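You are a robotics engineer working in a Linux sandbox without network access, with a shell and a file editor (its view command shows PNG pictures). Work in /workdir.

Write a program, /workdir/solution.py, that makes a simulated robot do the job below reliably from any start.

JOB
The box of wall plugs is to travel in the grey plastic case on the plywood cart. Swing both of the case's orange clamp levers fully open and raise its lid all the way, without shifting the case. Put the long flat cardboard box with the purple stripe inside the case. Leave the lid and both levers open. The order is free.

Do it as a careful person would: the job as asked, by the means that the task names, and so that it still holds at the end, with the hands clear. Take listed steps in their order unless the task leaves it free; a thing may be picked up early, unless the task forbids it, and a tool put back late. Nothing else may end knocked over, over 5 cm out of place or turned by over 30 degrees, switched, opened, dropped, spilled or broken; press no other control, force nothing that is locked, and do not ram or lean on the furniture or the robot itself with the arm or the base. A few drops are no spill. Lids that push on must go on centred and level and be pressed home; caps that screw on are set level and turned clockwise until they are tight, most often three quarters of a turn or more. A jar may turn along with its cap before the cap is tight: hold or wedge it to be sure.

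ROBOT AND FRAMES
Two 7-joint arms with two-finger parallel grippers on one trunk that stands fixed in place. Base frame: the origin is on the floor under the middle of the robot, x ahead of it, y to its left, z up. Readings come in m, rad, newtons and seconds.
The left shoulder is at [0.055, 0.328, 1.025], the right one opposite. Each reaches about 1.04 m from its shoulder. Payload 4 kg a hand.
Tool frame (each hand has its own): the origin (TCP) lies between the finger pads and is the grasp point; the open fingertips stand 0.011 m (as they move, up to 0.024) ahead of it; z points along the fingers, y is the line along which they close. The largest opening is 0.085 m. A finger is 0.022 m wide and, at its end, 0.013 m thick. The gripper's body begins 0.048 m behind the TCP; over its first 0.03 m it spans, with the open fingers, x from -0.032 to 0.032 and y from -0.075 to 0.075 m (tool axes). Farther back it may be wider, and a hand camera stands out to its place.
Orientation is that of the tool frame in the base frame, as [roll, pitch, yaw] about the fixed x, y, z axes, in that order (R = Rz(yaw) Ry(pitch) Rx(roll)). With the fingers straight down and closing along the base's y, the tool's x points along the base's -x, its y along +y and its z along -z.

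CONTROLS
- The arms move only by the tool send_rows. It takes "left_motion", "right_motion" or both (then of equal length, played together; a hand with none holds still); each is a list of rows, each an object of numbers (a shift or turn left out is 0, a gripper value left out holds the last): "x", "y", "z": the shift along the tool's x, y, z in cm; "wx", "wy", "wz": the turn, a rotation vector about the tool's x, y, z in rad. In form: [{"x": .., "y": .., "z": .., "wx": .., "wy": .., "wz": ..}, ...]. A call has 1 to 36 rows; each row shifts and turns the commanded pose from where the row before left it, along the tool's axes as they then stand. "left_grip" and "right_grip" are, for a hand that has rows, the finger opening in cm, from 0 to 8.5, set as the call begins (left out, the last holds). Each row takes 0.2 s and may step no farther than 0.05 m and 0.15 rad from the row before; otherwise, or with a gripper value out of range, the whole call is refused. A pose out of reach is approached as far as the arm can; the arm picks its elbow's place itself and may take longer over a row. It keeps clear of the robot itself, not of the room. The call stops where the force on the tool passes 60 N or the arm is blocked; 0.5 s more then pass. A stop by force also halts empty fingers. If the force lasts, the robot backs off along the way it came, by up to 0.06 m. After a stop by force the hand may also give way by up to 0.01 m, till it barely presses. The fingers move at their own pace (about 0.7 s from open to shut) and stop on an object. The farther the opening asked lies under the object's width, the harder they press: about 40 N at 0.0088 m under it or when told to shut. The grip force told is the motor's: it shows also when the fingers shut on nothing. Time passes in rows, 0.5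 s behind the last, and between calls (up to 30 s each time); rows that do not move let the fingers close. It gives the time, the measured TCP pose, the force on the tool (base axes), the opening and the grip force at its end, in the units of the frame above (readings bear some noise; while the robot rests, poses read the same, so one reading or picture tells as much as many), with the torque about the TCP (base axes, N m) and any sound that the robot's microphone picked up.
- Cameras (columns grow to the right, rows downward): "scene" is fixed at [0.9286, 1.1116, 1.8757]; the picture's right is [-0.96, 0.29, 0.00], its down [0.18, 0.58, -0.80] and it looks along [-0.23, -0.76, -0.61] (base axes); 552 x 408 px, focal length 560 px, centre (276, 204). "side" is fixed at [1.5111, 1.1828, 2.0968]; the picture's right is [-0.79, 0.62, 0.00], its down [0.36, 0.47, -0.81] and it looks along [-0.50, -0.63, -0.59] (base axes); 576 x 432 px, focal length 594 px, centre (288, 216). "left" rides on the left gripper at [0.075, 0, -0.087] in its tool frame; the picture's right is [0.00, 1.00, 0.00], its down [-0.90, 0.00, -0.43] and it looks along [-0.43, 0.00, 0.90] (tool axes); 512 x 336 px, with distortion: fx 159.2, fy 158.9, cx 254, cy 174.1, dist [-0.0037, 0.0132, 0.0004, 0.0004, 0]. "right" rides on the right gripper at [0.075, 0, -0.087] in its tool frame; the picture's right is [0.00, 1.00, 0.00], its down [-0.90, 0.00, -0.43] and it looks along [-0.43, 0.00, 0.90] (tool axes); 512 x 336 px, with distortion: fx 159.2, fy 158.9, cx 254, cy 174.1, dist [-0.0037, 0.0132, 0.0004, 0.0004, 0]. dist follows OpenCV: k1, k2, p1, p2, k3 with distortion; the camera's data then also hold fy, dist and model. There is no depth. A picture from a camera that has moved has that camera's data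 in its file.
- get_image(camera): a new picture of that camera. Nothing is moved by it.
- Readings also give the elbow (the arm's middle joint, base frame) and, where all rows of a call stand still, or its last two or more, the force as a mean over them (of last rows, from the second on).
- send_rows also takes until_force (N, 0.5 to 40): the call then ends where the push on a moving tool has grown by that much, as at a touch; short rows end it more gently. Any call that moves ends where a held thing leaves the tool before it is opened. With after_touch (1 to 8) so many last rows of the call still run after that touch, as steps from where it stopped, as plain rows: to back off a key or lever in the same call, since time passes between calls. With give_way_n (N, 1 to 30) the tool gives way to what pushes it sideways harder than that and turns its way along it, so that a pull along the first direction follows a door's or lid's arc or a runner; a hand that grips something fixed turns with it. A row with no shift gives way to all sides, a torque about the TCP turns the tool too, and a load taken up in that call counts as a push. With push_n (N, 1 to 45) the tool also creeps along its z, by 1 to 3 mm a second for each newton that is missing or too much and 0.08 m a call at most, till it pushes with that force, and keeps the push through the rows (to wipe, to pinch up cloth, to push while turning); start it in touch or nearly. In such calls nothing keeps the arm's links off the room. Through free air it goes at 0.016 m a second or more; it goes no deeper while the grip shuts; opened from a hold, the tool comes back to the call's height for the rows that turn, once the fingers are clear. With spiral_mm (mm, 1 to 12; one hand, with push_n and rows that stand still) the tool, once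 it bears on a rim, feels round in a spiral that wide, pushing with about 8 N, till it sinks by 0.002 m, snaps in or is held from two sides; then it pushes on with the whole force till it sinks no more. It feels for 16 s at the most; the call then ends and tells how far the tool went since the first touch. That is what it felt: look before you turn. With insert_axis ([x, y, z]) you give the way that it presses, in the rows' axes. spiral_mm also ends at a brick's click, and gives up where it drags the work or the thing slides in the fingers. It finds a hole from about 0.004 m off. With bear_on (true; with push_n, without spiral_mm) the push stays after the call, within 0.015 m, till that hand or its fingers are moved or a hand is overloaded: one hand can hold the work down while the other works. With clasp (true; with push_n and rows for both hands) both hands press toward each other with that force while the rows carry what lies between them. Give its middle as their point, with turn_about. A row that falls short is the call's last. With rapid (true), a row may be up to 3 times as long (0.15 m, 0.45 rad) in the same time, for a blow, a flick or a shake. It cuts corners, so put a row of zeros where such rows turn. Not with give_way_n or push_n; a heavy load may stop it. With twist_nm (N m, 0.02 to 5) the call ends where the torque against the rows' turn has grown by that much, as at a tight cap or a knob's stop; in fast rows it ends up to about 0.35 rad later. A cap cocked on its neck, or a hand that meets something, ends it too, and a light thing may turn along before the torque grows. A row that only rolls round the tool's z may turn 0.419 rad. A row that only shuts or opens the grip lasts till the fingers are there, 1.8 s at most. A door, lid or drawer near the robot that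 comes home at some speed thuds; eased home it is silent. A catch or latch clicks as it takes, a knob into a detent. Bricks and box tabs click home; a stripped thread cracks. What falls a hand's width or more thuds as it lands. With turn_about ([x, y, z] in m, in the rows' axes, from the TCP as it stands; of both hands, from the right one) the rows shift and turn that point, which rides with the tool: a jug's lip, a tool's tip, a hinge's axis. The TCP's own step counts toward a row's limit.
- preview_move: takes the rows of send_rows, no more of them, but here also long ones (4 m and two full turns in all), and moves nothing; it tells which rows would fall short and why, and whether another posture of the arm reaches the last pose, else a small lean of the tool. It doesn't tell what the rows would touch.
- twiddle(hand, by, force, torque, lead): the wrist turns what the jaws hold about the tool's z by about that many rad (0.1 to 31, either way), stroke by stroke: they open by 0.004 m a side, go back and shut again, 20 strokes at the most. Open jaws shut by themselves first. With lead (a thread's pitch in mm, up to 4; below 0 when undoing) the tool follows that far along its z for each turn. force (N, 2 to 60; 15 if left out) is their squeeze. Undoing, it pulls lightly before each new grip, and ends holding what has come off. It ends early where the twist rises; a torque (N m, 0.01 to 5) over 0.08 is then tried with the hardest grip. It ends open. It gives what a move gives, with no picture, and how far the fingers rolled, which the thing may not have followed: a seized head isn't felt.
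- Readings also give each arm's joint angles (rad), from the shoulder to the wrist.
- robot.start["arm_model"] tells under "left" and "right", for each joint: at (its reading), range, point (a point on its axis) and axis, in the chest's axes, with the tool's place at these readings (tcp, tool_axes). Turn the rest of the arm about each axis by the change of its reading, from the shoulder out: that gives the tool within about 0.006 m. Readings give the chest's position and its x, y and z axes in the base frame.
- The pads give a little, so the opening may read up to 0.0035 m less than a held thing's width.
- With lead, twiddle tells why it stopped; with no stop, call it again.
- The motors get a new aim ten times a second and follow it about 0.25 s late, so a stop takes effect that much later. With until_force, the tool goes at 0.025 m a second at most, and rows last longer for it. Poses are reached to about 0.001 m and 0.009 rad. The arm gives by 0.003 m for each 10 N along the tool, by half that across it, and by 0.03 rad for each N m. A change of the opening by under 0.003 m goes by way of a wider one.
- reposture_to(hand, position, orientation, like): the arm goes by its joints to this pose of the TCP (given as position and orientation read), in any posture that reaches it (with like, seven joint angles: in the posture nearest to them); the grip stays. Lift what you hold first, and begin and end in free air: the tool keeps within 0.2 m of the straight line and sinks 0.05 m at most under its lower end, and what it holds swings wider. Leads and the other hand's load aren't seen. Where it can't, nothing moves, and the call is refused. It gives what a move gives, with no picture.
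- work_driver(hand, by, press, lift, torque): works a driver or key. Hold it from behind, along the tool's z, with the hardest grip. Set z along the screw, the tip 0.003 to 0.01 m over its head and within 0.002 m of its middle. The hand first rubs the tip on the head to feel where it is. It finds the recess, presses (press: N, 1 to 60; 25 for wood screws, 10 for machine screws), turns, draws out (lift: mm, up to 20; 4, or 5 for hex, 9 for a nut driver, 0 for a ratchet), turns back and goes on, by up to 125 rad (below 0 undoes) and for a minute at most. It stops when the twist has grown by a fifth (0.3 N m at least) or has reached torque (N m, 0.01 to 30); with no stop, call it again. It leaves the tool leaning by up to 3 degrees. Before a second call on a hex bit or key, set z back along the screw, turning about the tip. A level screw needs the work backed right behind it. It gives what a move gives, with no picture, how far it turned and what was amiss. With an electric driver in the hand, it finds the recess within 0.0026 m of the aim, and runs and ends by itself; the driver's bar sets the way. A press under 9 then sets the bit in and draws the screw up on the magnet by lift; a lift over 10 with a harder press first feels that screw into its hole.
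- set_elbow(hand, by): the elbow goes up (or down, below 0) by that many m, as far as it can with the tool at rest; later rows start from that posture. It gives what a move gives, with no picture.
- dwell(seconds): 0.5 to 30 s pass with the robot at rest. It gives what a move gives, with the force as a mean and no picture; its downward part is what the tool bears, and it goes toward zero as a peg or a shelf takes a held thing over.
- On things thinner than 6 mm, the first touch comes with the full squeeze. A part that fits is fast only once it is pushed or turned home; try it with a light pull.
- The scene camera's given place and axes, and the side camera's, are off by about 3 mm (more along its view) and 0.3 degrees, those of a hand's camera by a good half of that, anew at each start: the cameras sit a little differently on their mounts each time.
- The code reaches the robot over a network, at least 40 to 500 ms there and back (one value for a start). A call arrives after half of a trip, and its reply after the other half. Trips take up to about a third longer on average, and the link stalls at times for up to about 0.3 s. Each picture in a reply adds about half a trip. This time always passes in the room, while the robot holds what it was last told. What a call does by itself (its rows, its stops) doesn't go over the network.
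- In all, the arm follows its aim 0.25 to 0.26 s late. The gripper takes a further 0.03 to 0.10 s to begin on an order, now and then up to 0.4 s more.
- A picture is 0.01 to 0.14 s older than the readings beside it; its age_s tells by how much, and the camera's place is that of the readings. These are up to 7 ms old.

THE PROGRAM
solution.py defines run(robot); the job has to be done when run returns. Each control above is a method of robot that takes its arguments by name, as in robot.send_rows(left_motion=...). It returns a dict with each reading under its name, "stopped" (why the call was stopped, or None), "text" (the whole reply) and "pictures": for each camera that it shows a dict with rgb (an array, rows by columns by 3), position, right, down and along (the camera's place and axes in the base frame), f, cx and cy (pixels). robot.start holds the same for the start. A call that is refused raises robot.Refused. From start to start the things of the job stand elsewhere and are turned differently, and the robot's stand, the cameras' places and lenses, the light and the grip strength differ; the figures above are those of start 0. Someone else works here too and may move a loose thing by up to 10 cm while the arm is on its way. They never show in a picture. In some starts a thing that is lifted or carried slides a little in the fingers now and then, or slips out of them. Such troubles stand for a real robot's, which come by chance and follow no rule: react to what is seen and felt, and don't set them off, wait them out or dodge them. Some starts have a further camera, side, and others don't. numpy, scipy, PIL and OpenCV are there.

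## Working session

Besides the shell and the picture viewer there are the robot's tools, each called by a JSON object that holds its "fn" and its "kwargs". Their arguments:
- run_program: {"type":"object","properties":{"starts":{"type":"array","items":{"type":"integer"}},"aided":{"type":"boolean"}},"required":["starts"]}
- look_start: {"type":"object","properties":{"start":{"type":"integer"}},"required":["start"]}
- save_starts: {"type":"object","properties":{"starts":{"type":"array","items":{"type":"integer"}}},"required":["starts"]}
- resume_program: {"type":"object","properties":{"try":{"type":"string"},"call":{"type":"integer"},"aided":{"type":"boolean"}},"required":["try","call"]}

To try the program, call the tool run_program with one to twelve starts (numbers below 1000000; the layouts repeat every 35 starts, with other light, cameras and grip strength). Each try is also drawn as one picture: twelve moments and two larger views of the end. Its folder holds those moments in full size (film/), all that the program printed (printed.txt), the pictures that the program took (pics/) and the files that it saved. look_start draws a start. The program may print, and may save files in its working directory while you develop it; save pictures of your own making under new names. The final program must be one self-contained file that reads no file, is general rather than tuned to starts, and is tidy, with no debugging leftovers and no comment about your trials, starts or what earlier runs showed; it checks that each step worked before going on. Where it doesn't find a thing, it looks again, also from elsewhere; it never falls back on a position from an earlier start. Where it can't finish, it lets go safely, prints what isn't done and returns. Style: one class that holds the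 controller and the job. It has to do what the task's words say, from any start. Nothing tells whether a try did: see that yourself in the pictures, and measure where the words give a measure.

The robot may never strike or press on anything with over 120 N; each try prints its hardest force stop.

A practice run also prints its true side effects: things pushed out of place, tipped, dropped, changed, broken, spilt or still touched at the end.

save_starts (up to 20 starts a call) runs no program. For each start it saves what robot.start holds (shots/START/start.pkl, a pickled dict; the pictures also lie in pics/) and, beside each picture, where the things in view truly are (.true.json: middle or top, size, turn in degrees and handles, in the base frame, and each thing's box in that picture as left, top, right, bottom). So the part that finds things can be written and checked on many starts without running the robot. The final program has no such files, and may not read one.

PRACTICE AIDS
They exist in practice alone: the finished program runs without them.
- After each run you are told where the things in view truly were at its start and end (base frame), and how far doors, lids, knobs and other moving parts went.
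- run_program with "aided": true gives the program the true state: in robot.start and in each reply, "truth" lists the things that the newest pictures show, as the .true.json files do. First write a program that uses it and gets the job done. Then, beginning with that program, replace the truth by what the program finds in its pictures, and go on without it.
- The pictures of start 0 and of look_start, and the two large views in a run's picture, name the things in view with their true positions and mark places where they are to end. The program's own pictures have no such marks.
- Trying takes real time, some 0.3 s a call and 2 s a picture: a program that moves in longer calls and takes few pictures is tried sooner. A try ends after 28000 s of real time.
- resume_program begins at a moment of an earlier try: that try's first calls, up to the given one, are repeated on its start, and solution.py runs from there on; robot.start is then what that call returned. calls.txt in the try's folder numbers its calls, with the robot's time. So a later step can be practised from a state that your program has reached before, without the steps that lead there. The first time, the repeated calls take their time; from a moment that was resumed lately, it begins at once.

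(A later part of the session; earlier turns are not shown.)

View /workdir/view/drops.png

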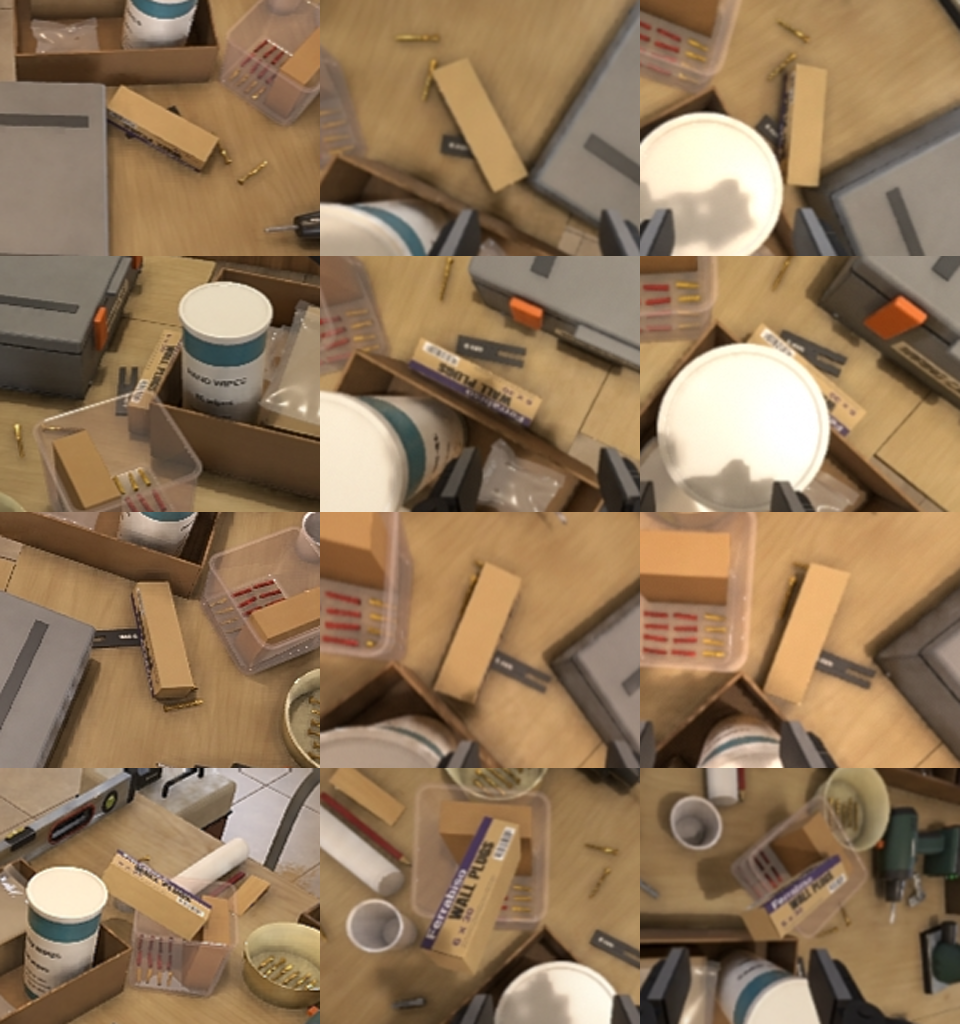

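```bash
cd /workdir; ls; ls src dev runs | head -120; wc -l src/*.py
```

```text
dev
log.txt
pics
runs
shots
solution.py
src
src_old1
src_old2
src_old3
start0
view
dev:
aid.py
base.py
collect.py
common.py
contents.npy
drop.py
drops.py
e1.py
e2.py
e3.py
e4.py
e5.py
e6.py
e7.py
e8.py
e9.py
ed.py
fake.py
fallback_024.py
kin.py
lg.sh
lg2.sh
lib.py
mk.sh
mont.py
ov.py
peek.py
plan1.py
plan2.py
plan3.py
plan4.py
plan5.py
plan6.py
pm.py
r1.py
r2.py
short.py
show.py
sum2.py
summ.py
t1.py
t2.py
t3.py
t4.py
t5.py
t6.py
top.py
truth.py
v1.py
v10.py
v11.py
v12.py
v13.py
v14.py
v15.py
v2.py
v3.py
v4.py
v5.py
v6.py
v7.py
v8.py
v9.py

runs:
003_start3
004_start3
005_start3
006_start3
007_start3
008_start3
009_start3
010_start3
011_start3
012_start3
013_start0
013_start1
013_start22
013_start32
014_start32
015_start32
016_start22
016_start3
016_start32
017_start22
018_start22
018_start3
019_start0
019_start23
019_start25
019_start27
019_start28
019_start3
020_start23
020_start25
020_start28
020_start5
021_start25
022_start25
022_start36
022_start37
022_start39
022_start41
022_start42
022_start43
022_start44
022_start45
022_start46
022_start47
022_start48
023_start49
023_start50
023_start51
023_start52
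023_start53
023_start54
023_start55
023_start56
023_start59
  273 src/10_geometry.py
  177 src/20_plans.py
  140 src/25_boxplans.py
  133 src/30_vision.py
  156 src/35_boxvision.py
  485 src/40_job.py
 1364 total
```

```bash
cd /workdir; cat src/40_job.py
```

```text
# ---------------------------------------------------------------- the controller and the job

ATTEMPTS = 10
LOOKOUTS = grid((0.8, 0.5), (0.3, 0, -0.3), 1.0).reshape(-1, 3)


class Job:
    """Each step checks its outcome and raises RuntimeError where it failed; the job then looks afresh and goes on."""

    def __init__(self, robot):
        self.robot = robot
        self.readings = robot.start
        self.fixed_cameras = [camera for camera in robot.start['pictures'] if camera not in HANDS]
        self.aim = {hand: self.tool(hand) for hand in HANDS}
        self.opening = {hand: FULL_OPENING for hand in HANDS}
        self.postured, self.at_work = set(), None
        self.heard = ''
        self.case = pose(-X) @ BENCH        # out of the way until it is found
        self.lid, self.levers = 0.0, [0.0, 0.0]
        self.contents = None
        self.box, self.shape = None, PLUG_BOX       # the box's pose where it was last known to be
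        self.holder, self.grasp = None, None        # the hand that holds the box, and its pose in the box's frame
        self.first_hold = None                      # that grasp as the fingers closed, and their camera's view then
        self.way_up = None                          # the box's poses up from a place where it can be set down
        self.stowed = False

    # ---- moving

    def tool(self, hand):
        axes = Rotation.from_euler('xyz', self.readings[f'{hand}_orientation']).as_matrix()
        return pose(self.readings[f'{hand}_position'], axes)

    def in_case(self, poses):
        return np.linalg.inv(self.case) @ poses

    def shoulder(self, hand):
        """The shoulder in the case's frame."""
        return self.in_case(pose(SHOULDERS[hand]))[:3, 3]

    def case_shape(self):
        return case_blocks(self.lid, self.levers)

    def hand_shape(self, hand):
        blocks = hand_blocks(self.opening[hand])
        return np.concatenate([[np.linalg.inv(self.grasp) @ self.shape], blocks]) if hand == self.holder else blocks

    def arm_links(self, hand):
        return arm_shape(SHOULDERS[hand], self.aim[hand][None])[1][0]

    def rows(self, hand, path):
        steps = np.linalg.inv(np.concatenate([[self.aim[hand]], path[:-1]])) @ path
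        numbers = np.hstack([100 * steps[:, :3, 3], Rotation.from_matrix(steps[:, :3, :3]).as_rotvec()])
        return [dict(zip(('x', 'y', 'z', 'wx', 'wy', 'wz'), row)) for row in numbers.tolist()]

    def move(self, hand, goals, step=0.045, opening=None, touch=None, slack=0.012):
        """Goes through the poses. Tells whether a touch of the given force ended the way."""
        options = {} if touch is None else {'until_force': touch}
        if opening is not None:
            options[f'{hand}_grip'], self.opening[hand] = 100 * opening, opening
        path = subdivide(self.aim[hand], goals, step, 0.14)
        for part in np.array_split(path, -(-len(path) // 36)):
            self.readings = self.robot.send_rows(**{f'{hand}_motion': self.rows(hand, part)}, **options)
            self.heard += ' '.join(line for line in self.readings['text'].splitlines() if line.startswith('heard'))
            distance, turn = apart(self.tool(hand), part[-1])
            stopped = self.readings['stopped'] or max(distance, 0.2 * turn) > slack and 'it fell short'
            self.aim[hand] = self.tool(hand) if stopped else part[-1]
            if self.holder and not self.holds(self.holder):
                self.let_go()
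                raise RuntimeError('the box slipped out of the fingers')
            if stopped and (touch is None or not self.readings['stopped']):
                raise RuntimeError(f'the {hand} hand was stopped: {stopped}')
            if stopped:
                return True
        return False

    def follow(self, hand, way, opening=None):
        """Follows a way through free air and settles at its end, making up for what the arm fell short on the way."""
        self.move(hand, [*way, way[-1], way[-1]], opening=opening, slack=0.04)
        if apart(self.tool(hand), way[-1])[0] > 0.004:
            self.aim[hand] = self.tool(hand)
            self.move(hand, way[-1:])

    def grip(self, hand, opening):
        self.move(hand, [self.aim[hand]], opening=opening)

    def obstacles(self, hand):
        """The case and the other arm, in the case's frame."""
        other = OTHER[hand]
        arm = np.concatenate([self.aim[other] @ self.hand_shape(other), self.arm_links(other)])
        return np.concatenate([self.case_shape(), self.in_case(arm)])

    def way(self, hand, goal, opening=None):
        start, goal = self.in_case(np.array([self.aim[hand], goal]))
        shape = self.hand_shape(hand) if opening is None else hand_blocks(opening)
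        lack, path = plan_way(SHOULDERS[hand], self.case, start, goal, shape, self.obstacles(hand))
        if lack > WAY_ROOM / 2:
            raise RuntimeError(f'there is no clear way for the {hand} hand')
        return self.case @ path

    def reposture(self, hand):
        """Goes to the hand's place of rest by the joints, into the posture that the plans count on."""
        goal = arm_pose(SHOULDERS[hand], AT_REST[hand])
        self.readings = self.robot.reposture_to(
            hand=hand, position=goal[:3, 3].tolist(), like=(AT_REST[hand] * JOINT_SIGNS[hand]).tolist(),
            orientation=Rotation.from_matrix(goal[:3, :3]).as_euler('xyz').tolist())
        self.aim[hand] = self.tool(hand)
        self.postured.add(hand)

    def rest(self, hand):
        goal = arm_pose(SHOULDERS[hand], AT_REST[hand])
        if hand not in self.postured:
            self.move(hand, [pose(0.12 * Z) @ self.aim[hand]])
            self.reposture(hand)
        elif hand != self.holder and apart(self.aim[hand], goal)[0] > 0.01:
            self.follow(hand, self.way(hand, goal))

    def reaches(self, hand, path):
        picks = np.unique(np.linspace(0, len(path) - 1, 36).round().astype(int))
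        return 'short' not in self.robot.preview_move(**{f'{hand}_motion': self.rows(hand, path[picks])})['text']

    def go(self, hand, task, opening=None):
        """Brings the hand to the first pose of a task, in a posture that gets through all of it."""
        self.rest(OTHER[hand])
        self.at_work = hand
        path = self.way(hand, task[0], opening)
        if hand != self.holder and not self.reaches(hand, np.concatenate([path, task])):
            self.rest(hand)
            self.reposture(hand)
            path = self.way(hand, task[0], opening)
        if opening is not None and opening > self.opening[hand]:
            self.move(hand, path[:len(path) // 3], slack=0.04)
            path = path[len(path) // 3:]
        self.follow(hand, path, opening)

    def best_hand(self, plan):
        """The free hand for which a plan, made from its name, scores best; the score; the plan."""
        plans = {hand: plan(hand) for hand in HANDS if hand != self.holder}
        hand = max(plans, key=lambda hand: plans[hand][0] + (hand == self.at_work))
        return (hand, *plans[hand])

    # ---- looking

    def view(self, camera):
        """A new picture, in the base frame."""
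        hiding = [self.case @ grown(self.case_shape()[:int(self.lid > 0)], -0.004)]
        for hand in HANDS:
            blocks = np.concatenate([hand_blocks(self.opening[hand]), hand_blocks(FULL_OPENING)[FINGERS:2 * FINGERS]])
            hiding += [grown(self.aim[hand] @ blocks, 0.004), self.arm_links(hand)]
        return view_of(self.robot.get_image(camera=camera)['pictures'][camera], np.concatenate(hiding))

    def look(self, points, hand=None, rolls=(-60, 60)):
        """A view from a hand that is brought over the points, which are given in the case's frame."""
        def plan(hand):
            return plan_look(self.shoulder(hand), points, self.hand_shape(hand), self.case_shape(), self.lid, rolls)

        hand, _, tool = self.best_hand(plan) if hand is None else (hand, *plan(hand))
        self.go(hand, self.case @ tool[None])
        return self.view(hand)

    def scout(self, *spots):
        """Views of the bench, in its frame: from the fixed cameras, then from a hand over one spot after another."""
        for camera in self.fixed_cameras:
            yield within(BENCH, self.view(camera))
        for spot in (*spots, *LOOKOUTS):
            yield within(BENCH, self.look(place(self.in_case(pose(spot)), CUBE * [0.1, 0.1, 0])))

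    def survey(self):
        """Finds the case, and how its lid and levers stand."""
        for hand in HANDS:
            self.rest(hand)
        for view in self.scout():
            likeness, guess = spot_case(view)
            if likeness > 0.6 and self.measure_case(BENCH @ guess):
                return
            if likeness <= 0.6 and self.lid > 0 and self.measure_lid(within(np.linalg.inv(BENCH) @ self.case, view)):
                return
        raise RuntimeError('the case is not to be seen')

    def measure_case(self, guess):
        """Measures the shut case from two views, between which the camera turns half round, and finds its front."""
        self.case, self.lid = guess, 0.0
        hand = min(HANDS, key=lambda hand: np.linalg.norm(self.shoulder(hand)))
        corners = CUBE[1::2] * [0.12, 0.14, LID_TOP]
        views = [within(guess, self.look(corners, hand, rolls)) for rolls in ((-100, -70), (70, 100))]
        matches, motions = zip(*[fit_edges(view, LID_EDGES, 0.025) for view in views])
        if min(matches) < 0.42 or apart(*motions)[0] > 0.02:
            return False
        motion = settle(np.array(motions), [view['eye'] for view in views])
        sides = [motion, motion @ HALF_TURN]
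        seen = [[lever_angle([within(side, view) for view in views], index, 0) for index in (0, 1)] for side in sides]
        missing = [angles.count(None) for angles in seen]
        if missing[0] == missing[1]:
            return False
        self.case = guess @ sides[np.argmin(missing)]
        for index, angle in enumerate(seen[np.argmin(missing)]):
            if angle is not None:
                self.note_lever(index, angle)
        return True

    def measure_lid(self, view):
        """Tells whether the view shows the case in its place with the lid up, and notes how far that stands open."""
        match, motion = fit_edges(view, RIM_EDGES, 0.012)
        angle = lid_angle(within(motion, view))
        if match < 0.45 or angle is None:
            return False
        if self.lid < LID_OPEN:
            self.lid = LID_OPEN if angle > LID_OPEN - 2 else angle - 2
        return True

    def note_lever(self, index, angle):
        """A lever counts as fully open once it was pushed all the way and no picture denies it."""
        if self.levers[index] < LEVER_OPEN or angle < 66:
            self.levers[index] = 0 if angle < 18 else min(angle, 70)

    def see_lever(self, index):
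        for rolls in ((-60, 60), (60, 100), (-100, -60)):
            view = within(self.case, self.look(PIVOTS[index] + (CUBE + X + Z) * 0.03, rolls=rolls))
            angle = lever_angle([view], index, self.lid)
            if angle is not None:
                return self.note_lever(index, angle)
        raise RuntimeError('a lever is not to be seen')

    def check_case(self, hand):
        edges = RIM_EDGES if self.lid else LID_EDGES
        views = (within(self.case, self.view(camera)) for camera in (hand, *self.fixed_cameras))
        if not any(fit_edges(view, edges, 0.01)[0] > 0.45 for view in views):
            raise RuntimeError('the case is no longer where it was')

    # ---- levers and lid

    def drag_lever(self, index):
        hand, _, path = self.best_hand(lambda hand: plan_drag(self.shoulder(hand), index, self.levers, self.lid))
        path = self.case @ path
        self.go(hand, np.concatenate([pose(HOVER * Z) @ path[:1], path]), opening=0)
        self.check_case(hand)
        self.move(hand, pose(-0.006 * Z) @ path[:1], step=0.004, touch=2.5)
        if self.aim[hand][2, 3] > path[0, 2, 3] + 0.007:
            raise RuntimeError('the fingers met something over the lever')
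        self.move(hand, pose(-np.outer(BEARING, Z)) @ path, step=0.005)
        self.move(hand, pose(HOVER * Z) @ path[-1:], step=0.008)
        self.levers[index] = LEVER_DRAGGED
        self.see_lever(index)

    def best_push(self, index, lid):
        return self.best_hand(lambda hand: plan_push(self.shoulder(hand), index, self.levers, lid))

    def push_lever(self, index, hand, path):
        path = self.case @ path
        self.go(hand, np.concatenate([pose(HOVER * Z) @ path[:1], path[:5]]), opening=0)
        self.heard = ''
        if self.move(hand, path[:1], step=0.004, touch=4):
            self.move(hand, pose(HOVER * Z) @ path[:1], step=0.008)
        else:
            self.move(hand, path[1:5], step=0.005)
            for further in path[5:]:
                if 'click' not in self.heard:
                    self.move(hand, [further], step=0.002)
            self.move(hand, [pose(HOVER * Z) @ path[2]], step=0.01)
            self.levers[index] = LEVER_OPEN
        if 'click' not in self.heard:
            self.see_lever(index)

    def open_lever(self, index):
        """Opens a lever fully; or, where the rest is better reached with the lid up, only till it frees the lid."""
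        for _ in range(6):
            if self.levers[index] < LEVER_FREE:
                self.drag_lever(index)
            elif self.levers[index] < LEVER_OPEN:
                hand, value, path = self.best_push(index, self.lid)
                if self.lid == 0 and value < -1 and value < self.best_push(index, LID_OPEN)[1] - 0.8:
                    return
                self.push_lever(index, hand, path)
        if self.levers[index] < LEVER_OPEN:
            raise RuntimeError('a lever does not open')

    def raise_lid(self):
        hand, _, arc = self.best_hand(lambda hand: plan_hook(self.shoulder(hand), self.lid, self.levers))
        entry = self.case @ hook_entry(arc[0], self.lid)
        under = self.case @ pose(lid_frame(self.lid)[:3, :3] @ [0, 0, -0.006]) @ arc[0]
        clear = self.case @ hook_entry(hook_entry(arc[-3], LID_OPEN), LID_OPEN)
        arc = self.case @ arc
        self.go(hand, np.concatenate([[entry], arc]), opening=HOOK_OPENING)
        self.check_case(hand)
        if self.move(hand, [under], step=0.005, touch=3) or self.move(hand, arc[:2], step=0.005, touch=6):
            self.move(hand, [under, entry], step=0.005)
            raise RuntimeError('the lid does not come up')
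        self.lid = 90.0
        self.move(hand, arc[2:-1])
        at_its_stop = self.move(hand, arc[-1:], step=0.0012, touch=1.8)
        self.move(hand, [arc[-3], clear], step=0.01)
        if not at_its_stop:
            raise RuntimeError("the lid's stop was not felt")
        self.lid = LID_OPEN

    def open_case(self):
        order = sorted((0, 1), key=lambda index: min(np.linalg.norm(self.shoulder(hand) - PIVOTS[index]) for hand in HANDS))
        if self.lid < LID_OPEN:
            for index in order:
                self.open_lever(index)
            self.raise_lid()
        for index in order:
            self.open_lever(index)

    # ---- the box

    def look_inside(self):
        view = within(self.case, self.look(CUBE[1::2] * [0.12, 0.17, FLOOR]))
        match, motion = fit_edges(view, RIM_EDGES, 0.012)
        if match < 0.42:
            raise RuntimeError('the open case is not seen where it was')
        return within(motion, view)

    def find_box(self):
        """Finds the box from afar, and measures it from near by."""
        for view in self.scout(*([] if self.box is None else [self.box[:3, 3], self.case[:3, 3]])):
            likeness, box, shape = spot_box(view)
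            if likeness > 0.65:
                near = self.look(place(self.in_case(BENCH @ box) @ shape, CUBE))
                likeness, box, shape = spot_box(within(BENCH, near))
                if likeness > 0.8:
                    self.box, self.shape = BENCH @ box, shape
                    return
        raise RuntimeError('the box is not to be seen')

    def box_is_inside(self):
        corners = place(self.in_case(self.box) @ self.shape, CUBE)
        return (np.abs(corners) < [0.132, 0.182, 0.09]).all()

    def holds(self, hand):
        return self.readings[f'{hand}_grasp_force'] > HOLDING

    def let_go(self):
        self.box, self.holder = self.aim[self.holder] @ np.linalg.inv(self.grasp), None

    def close_on_box(self, hand, grasp):
        """Grips gently: as for the box's wider side first, and only then as for its narrower one."""
        for shape in (PLUG_BOX, ON_ITS_SIDE):
            self.grip(hand, 2 * shape[1, 1] - SQUEEZE)
            if self.holds(hand):
                self.holder, self.grasp, self.shape = hand, pose((shape - self.shape)[2, 2] * Z) @ grasp, shape
                self.first_hold = self.grasp, within(self.tool(hand) @ np.linalg.inv(self.grasp), self.view(hand))
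                return True
        self.grip(hand, FULL_OPENING)
        return False

    def track_box(self):
        """Notes how the box sits in the fingers now."""
        grasp, before = self.first_hold
        likeness, motion = slide_between(before, self.view(self.holder), self.shape)
        if likeness > 0.5:
            self.grasp = np.linalg.inv(motion) @ grasp

    def level_grasp(self):
        """The grasp once the box rests: one that hangs askew between the pads turns level as it is set down."""
        return pose(self.grasp[:3, 3], self.first_hold[0][:3, :3])

    def take(self, hand, approach, grasp):
        if self.move(hand, approach, step=0.005, touch=4) or not self.close_on_box(hand, grasp):
            self.move(hand, approach[:1], step=0.01)
            raise RuntimeError('the fingers did not get round the box')

    def choose_pick(self):
        """The hand that picks the box up, the box's pose with its x away from that hand's shoulder, and the grasp."""
        box, case = self.in_case(self.box), self.case_shape()
        boxes = {hand: box if (box[:3, 3] - self.shoulder(hand)) @ box[:3, 0] > 0 else box @ HALF_TURN for hand in HANDS}
        hand, offered, offer = self.best_hand(lambda hand: plan_offer(self.shoulder(hand), boxes[hand], self.shape, case))
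        alone, grasp = plan_grasp(self.shoulder(hand), self.shape, case, self.contents,
                                  lambda grasps: pick_merit(self.shoulder(hand), boxes[hand], self.shape, grasps, case)[0])
        if alone < offered - 1.5 and alone < offered - 1.5 + self.plan_taking(OTHER[hand], offer)[0]:
            grasp = offer
        return hand, boxes[hand], grasp

    def pick_up(self):
        hand, box, grasp = self.choose_pick()
        for _ in range(3):
            way_up = pick_merit(self.shoulder(hand), box, self.shape, grasp[None], self.case_shape())[1][0]
            self.go(hand, self.case @ way_up[::-1], opening=FULL_OPENING)
            likeness, seen = fit_box(within(self.case, self.view(hand)), box, self.shape, [0.012, 0.012, 0, 0.003, 5])
            if likeness < 0.8:
                raise RuntimeError('the box is no longer where it was')
            motion, (distance, turn) = seen @ np.linalg.inv(box), apart(seen, box)
            box = seen
            if distance < 0.01 and turn < 0.07:
                break
        way_up = self.case @ motion @ way_up
        self.take(hand, way_up[::-1], grasp)
        self.way_up = way_up @ np.linalg.inv(self.grasp)
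        self.move(hand, way_up[1:], step=0.01)
        self.track_box()

    def plan_taking(self, taker, given):
        """The score and the grasp with which a hand takes the box from the other's grasp."""
        value, grasp = plan_grasp(self.shoulder(taker), self.shape, self.case_shape(), self.contents,
                                  lambda grasps: sharing_merit(grasps, HALF_TURN @ given))
        return value, HALF_TURN @ grasp

    def hand_over(self, grasp):
        giver, taker = self.holder, OTHER[self.holder]
        shoulders = np.array([self.shoulder(giver), self.shoulder(taker)])
        self.rest(taker)
        obstacles = self.obstacles(giver), self.case_shape()
        source = self.in_case(self.box)[:3, 3]
        box = self.case @ plan_meeting(shoulders, [self.grasp, grasp], self.shape, obstacles, source)[1]
        self.go(giver, [box @ self.grasp])
        backs = pose(np.outer([-APPROACH, 0], Z))
        self.go(taker, box @ grasp @ backs, opening=FULL_OPENING)
        self.track_box()
        if sharing_merit(grasp[None], self.grasp)[0] < -0.9:
            raise RuntimeError('the box has slid in the fingers')
        self.take(taker, self.aim[giver] @ np.linalg.inv(self.grasp) @ grasp @ backs, grasp)
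        self.grip(giver, FULL_OPENING)
        self.move(giver, self.aim[giver] @ backs[:1], step=0.015)

    def plan_stowing(self):
        """The score of the holder's best place in the case, and the box's way up from there."""
        grasp = self.level_grasp()
        value, way_up = plan_place(self.shoulder(self.holder), self.shape, grasp, self.case_shape(), self.contents)
        return value, self.case @ way_up @ np.linalg.inv(grasp)

    def set_down(self):
        """Brings the box over its place, lowers it till it rests, lets go and rises again."""
        hand = self.holder
        self.go(hand, self.way_up[::-1] @ self.level_grasp())
        self.track_box()
        way_up = self.way_up @ self.level_grasp()
        self.move(hand, [*way_up[::-1], pose(-0.02 * Z) @ way_up[0]], step=0.004, touch=5)
        self.grasp = self.level_grasp()
        self.let_go()
        self.grip(hand, 2 * self.shape[1, 1] + RELEASE)
        self.move(hand, way_up[1:], step=0.015)

    def stow_box(self):
        if self.contents is None:
            self.contents = case_contents(self.look_inside())
        if self.holder is None:
            self.find_box()
            if self.box_is_inside():
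                return
            self.pick_up()
        value, way_up = self.plan_stowing()
        if value < -2:
            other_value, grasp = self.plan_taking(OTHER[self.holder], self.grasp)
            if other_value > value + 1:
                self.hand_over(grasp)
                way_up = self.plan_stowing()[1]
        self.way_up = way_up
        self.set_down()
        likeness, seen = fit_box(self.look_inside(), self.in_case(self.box), self.shape, [0.03, 0.015, 0.015, 0, 8])
        self.box = self.case @ seen
        if likeness < 0.75 or not self.box_is_inside():
            raise RuntimeError('the box is not seen inside the case')

    # ---- the job

    def work(self):
        if self.holder is None:
            self.survey()
            self.open_case()
        self.stow_box()
        self.stowed = True

    def attempt(self, step, *arguments):
        try:
            step(*arguments)
        except (RuntimeError, self.robot.Refused) as trouble:
            print(f'Trouble: {trouble}.')

    def run(self):
        for _ in range(ATTEMPTS):
            if not self.stowed:
                self.attempt(self.work)
        if self.holder:
            self.attempt(self.set_down)
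        for hand in HANDS:
            self.attempt(self.rest, hand)
        left = [text for text, done in (('a lever is not fully open', min(self.levers) == LEVER_OPEN),
                                        ('the lid is not raised all the way', self.lid == LID_OPEN),
                                        ('the box is not in the case', self.stowed)) if not done]
        print(f'Not done: {", ".join(left)}.' if left else 'The box is in the case; the lid and both levers are open.')


def run(robot):
    Job(robot).run()
```

```bash
cd /workdir; cat src/35_boxvision.py
```

```text
# What is printed on each long face of the box: mean colour, and extent in hundredths from the left and the top.
PRINT = [((218, 175, 112), 0, 100, 0, 100), ((88, 65, 95), 0, 100, 0, 25), ((160, 140, 145), 5, 54, 3, 23),
         ((125, 102, 68), 20, 80, 31, 59), ((180, 142, 102), 5, 30, 64, 80), ((185, 170, 150), 68, 96, 68, 95)]
BACKGROUND = (140, 110, 75)
TONES = np.array([[0.2, 0.2, 0.2], [0, -1.2, 1.2], [0.8, -0.8, 0]], np.float32).T      # brightness and two hues


def levelled(tones, seen):
    """The tones at a face's points in sight, less their mean. Brightness is levelled row by row, against shadows."""
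    sums, counts = (tones * seen).sum(-2, keepdims=True), seen.sum(-2, keepdims=True)
    return seen * (tones - np.where(X, sums / np.maximum(counts, 1), sums.sum(-3, keepdims=True) / counts.sum()))


def box_faces(view, box, blur):
    """For each long face: its block, its points, which of them nothing else hides, and its print either way up."""
    image = np.zeros((100, 100, 3), np.float32)
    for colour, left, right, top, bottom in PRINT:
        image[left:right, top:bottom] = TONES.T @ np.log((np.array(colour) + 12) / (np.array(BACKGROUND) + 12))
    soft = ndimage.gaussian_filter(image, (blur / 0.00175, blur / 0.00038, 0), mode='constant')[2::5, 5:96:9]
    for face in PLUG_BOX @ QUARTER_ROLLS:
        points = place(face, grid(np.linspace(0.95, -0.95, 20), np.linspace(-0.89, 0.91, 11), 1.01))
        seen = in_sight(view, place(box, points))[..., None].astype(np.float32)
        if seen.mean() > 0.2:
            yield face, points, seen, levelled(np.stack([soft, soft[::-1, ::-1]]), seen)


def box_gauge(view, box, blur):
    """A function that tells, for poses near the box's, how much print would show and how much of that matches."""
    pixel = np.linalg.norm(box[:3, 3] - view['eye'][:3, 3]) / view['f']
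    image = cv2.GaussianBlur(view['shades'], (0, 0), max(blur / pixel, 0.5)) @ TONES
    faces = list(box_faces(view, box, np.hypot(blur, 0.7 * pixel)))

    def gauge(boxes):
        shown, matched = np.zeros((2, len(boxes)))
        for face, points, seen, prints in faces:
            normals = (boxes @ face)[:, :3, 2]
            facing = (unit(view['eye'][:3, 3] - boxes[:, :3, 3] - normals) * unit(normals)).sum(-1)
            if (facing > 0.1).any():
                spots, _ = project(view, place(boxes[facing > 0.1, None], points))
                found = levelled(sample(image, spots), seen)[:, None]
                likeness = 2 * (found * prints).sum((2, 3, 4)) / (found ** 2 + prints ** 2).sum((2, 3, 4))
                area = (facing[facing > 0.1] - 0.1) * seen.mean() * np.linalg.norm(face[:3, 1]) / PLUG_BOX[1, 1]
                shown[facing > 0.1] += area
                matched[facing > 0.1] += area * likeness.max(1)
        return shown, matched

    return gauge


def fit_box(views, box, reach, tries=600, blurs=(0.004, 0.002)):
    """Moves the box till its print matches the pictures. Gives the evidence, the likeness and the pose.

    The reach is that of shifts along the first line of sight and the box's x, y, z, and of turns about its z, y, x.
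    """
    for stage, blur in enumerate(blurs):
        gauges = [box_gauge(view, box, blur) for view in views]
        sight = unit(box[:3, 3] - views[0]['eye'][:3, 3])

        def lay_out(choice):
            return pose(choice[:, :1] * sight) @ box @ shifted(choice[:, 1:4]) @ pose(axes=Rotation.from_euler('ZYX', choice[:, 4:], degrees=True).as_matrix())

        def evidence(choice):
            return sum(matched - 0.6 * shown for shown, matched in (gauge(lay_out(choice)) for gauge in gauges))

        choice, value = search(evidence, np.outer(reach, [-1, 1]) / 3 ** stage, tries, 16)
        box = lay_out(choice[None])[0]
    return value, min(matched[0] / max(shown[0], 0.3) for shown, matched in (gauge(box[None]) for gauge in gauges)), box


def spot_box(view):
    """Searches round the purple patches in a view of the bench for the box. Gives the likeness and the pose."""
    points = grid(np.arange(0.2, 1.35, 0.004), np.arange(-0.8, 0.9, 0.004), 0.11)
    red, green, blue = np.moveaxis(sample(view['shades'], project(view, points)[0]), -1, 0)
    purple = (blue - green > 0.12) & (red - green > 0.04) & (blue - red > -0.12)
    purple[purple] = in_sight(view, points[purple])
    labels = ndimage.label(ndimage.binary_dilation(purple, iterations=3))[0] * purple
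    sizes, fits = np.bincount(labels.ravel())[1:], [(0, 0, pose())]
    for label in np.argsort(-sizes)[:3]:
        if sizes[label] < 15 or fits[0][1] > 0.75:
            break
        patch = points[labels == label + 1]
        along = np.linalg.eigh(np.cov(patch[:, :2].T))[1][:, 1]
        guess = pose(patch.mean(0), spin(np.arctan2(along[1], along[0]) * Z))
        depth = 0.09 / abs(unit(patch.mean(0) - view['eye'][:3, 3])[2])
        for roll in QUARTER_ROLLS[:2]:
            fits.append(fit_box([view], guess @ roll, [depth, 0.05, 0.04, 0.04, 14, 14, 14], 2000))
        fits.sort(key=lambda fit: -fit[0])
    return fits[0][1:]


def measure_box(views):
    """The likeness and the pose of the box, however it lies, from two views of the bench."""
    likeness, guess = max((spot_box(view) for view in views), key=lambda found: found[0])
    if likeness < 0.5:
        return likeness, guess
    rolls = pose(axes=spin(np.outer(np.arange(4) * np.pi / 4, X)))
    fits = [fit_box(views, guess @ roll, [0.06, 0.015, 0.02, 0.02, 10, 25, 25], 1500, (0.006, 0.003)) for roll in rolls]
    return fit_box(views, max(fits, key=lambda fit: fit[0])[2], [0.008, 0.004, 0.004, 0.004, 3, 6, 10], 400, (0.003, 0.002))[1:]


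def slide_between(before, now, shape):
    """How a held box has slid between the pads, from two views of that hand's camera, the first in the box's frame.

    Gives the likeness of its print in the two views, and the motion.
    """
    points = place(shape, grid(np.linspace(-0.97, 0.97, 60), np.linspace(-0.9, 0.9, 18), 1).reshape(-1, 3))
    points = points[in_sight(before, points)]

    def fit(motion, share, blur, tries):
        first, second = (cv2.GaussianBlur(grey, (0, 0), blur) - cv2.GaussianBlur(grey, (0, 0), 2 * blur)
                         for grey in (before['shades'].mean(-1), now['shades'].mean(-1)))
        known = unit(np.tanh(10 * sample(first, project(before, points[None])[0])[0]))

        def lay_out(choice):
            return motion @ pose(choice[..., :1] * X + choice[..., 1:2] * Z, spin(np.radians(choice[..., 2:]) * Y))

        def likeness(choice):
            return unit(np.tanh(10 * sample(second, project(before, place(lay_out(choice), points))[0]))) @ known

        choice, value = search(likeness, np.outer([0.035, 0.035, 30], [-share, share]), tries, 16)
        return value, lay_out(choice)

    fits = [fit(fit(pose(), share, 2, int(4000 * share))[1], 0.1, 1, 200) for share in (0.15, 0.5, 1)]
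    return max(fits, key=lambda found: found[0])


def lever_angle(views, index, lid):
    """The angle at which a lever best covers the orange in the pictures; None if they don't show it."""
    angles = np.arange(0, LEVER_OPEN + 1, 2)
    shared, either = np.zeros((2, len(angles)))
    for view in views:
        span = np.arange(-0.05, 0.05, 0.0015)
        points = PIVOTS[index] + 0.025 * (X + Z) + grid(span, span, 0) @ view['eye'][:3, :3].T
        spots, inside = project(view, points)
        red, green, blue = np.moveaxis(sample(view['shades'], spots), -1, 0)
        nearest = first_hit(view['eye'], points, np.concatenate([view['hiding'], [lid_frame(lid) @ LID, BODY]]))
        masks = np.array([first_hit(view['eye'], points, lever[None]) < nearest
                          for lever in lever_frame(index, angles) @ LEVER]) & inside
        orange = (red - green > 0.45) & (red - blue > 0.9) & masks.any(0)
        shared, either = shared + (masks & orange).sum((1, 2)), either + (masks | orange).sum((1, 2))
    match = shared / (either + 30)
    return angles[match.argmax()] if match.max() > 0.3 else None


def case_contents(view):
    """Blocks round the blue connectors on the case's floor, and one far off."""
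    points = grid(np.arange(-0.12, 0.12, 0.002), np.arange(-0.17, 0.17, 0.002), 0.018)
    red, _, blue = np.moveaxis(sample(view['shades'], project(view, points)[0]), -1, 0)
    seen = in_sight(view, points, WALLS)
    tinted = seen & (blue - red > np.median((blue - red)[seen]) + 0.2)
    labels, _ = ndimage.label(ndimage.binary_closing(tinted, iterations=2))
    patches = [points[part].reshape(-1, 3)[[0, -1]].T for part in ndimage.find_objects(labels)]
    return np.array([grown(block(x, y, (-0.1, 0.1)), 0.003) for x, y, _ in patches if np.ptp(x) * np.ptp(y) > 5e-5]
                    + [block((1, 2), (1, 2), (1, 2))])
```

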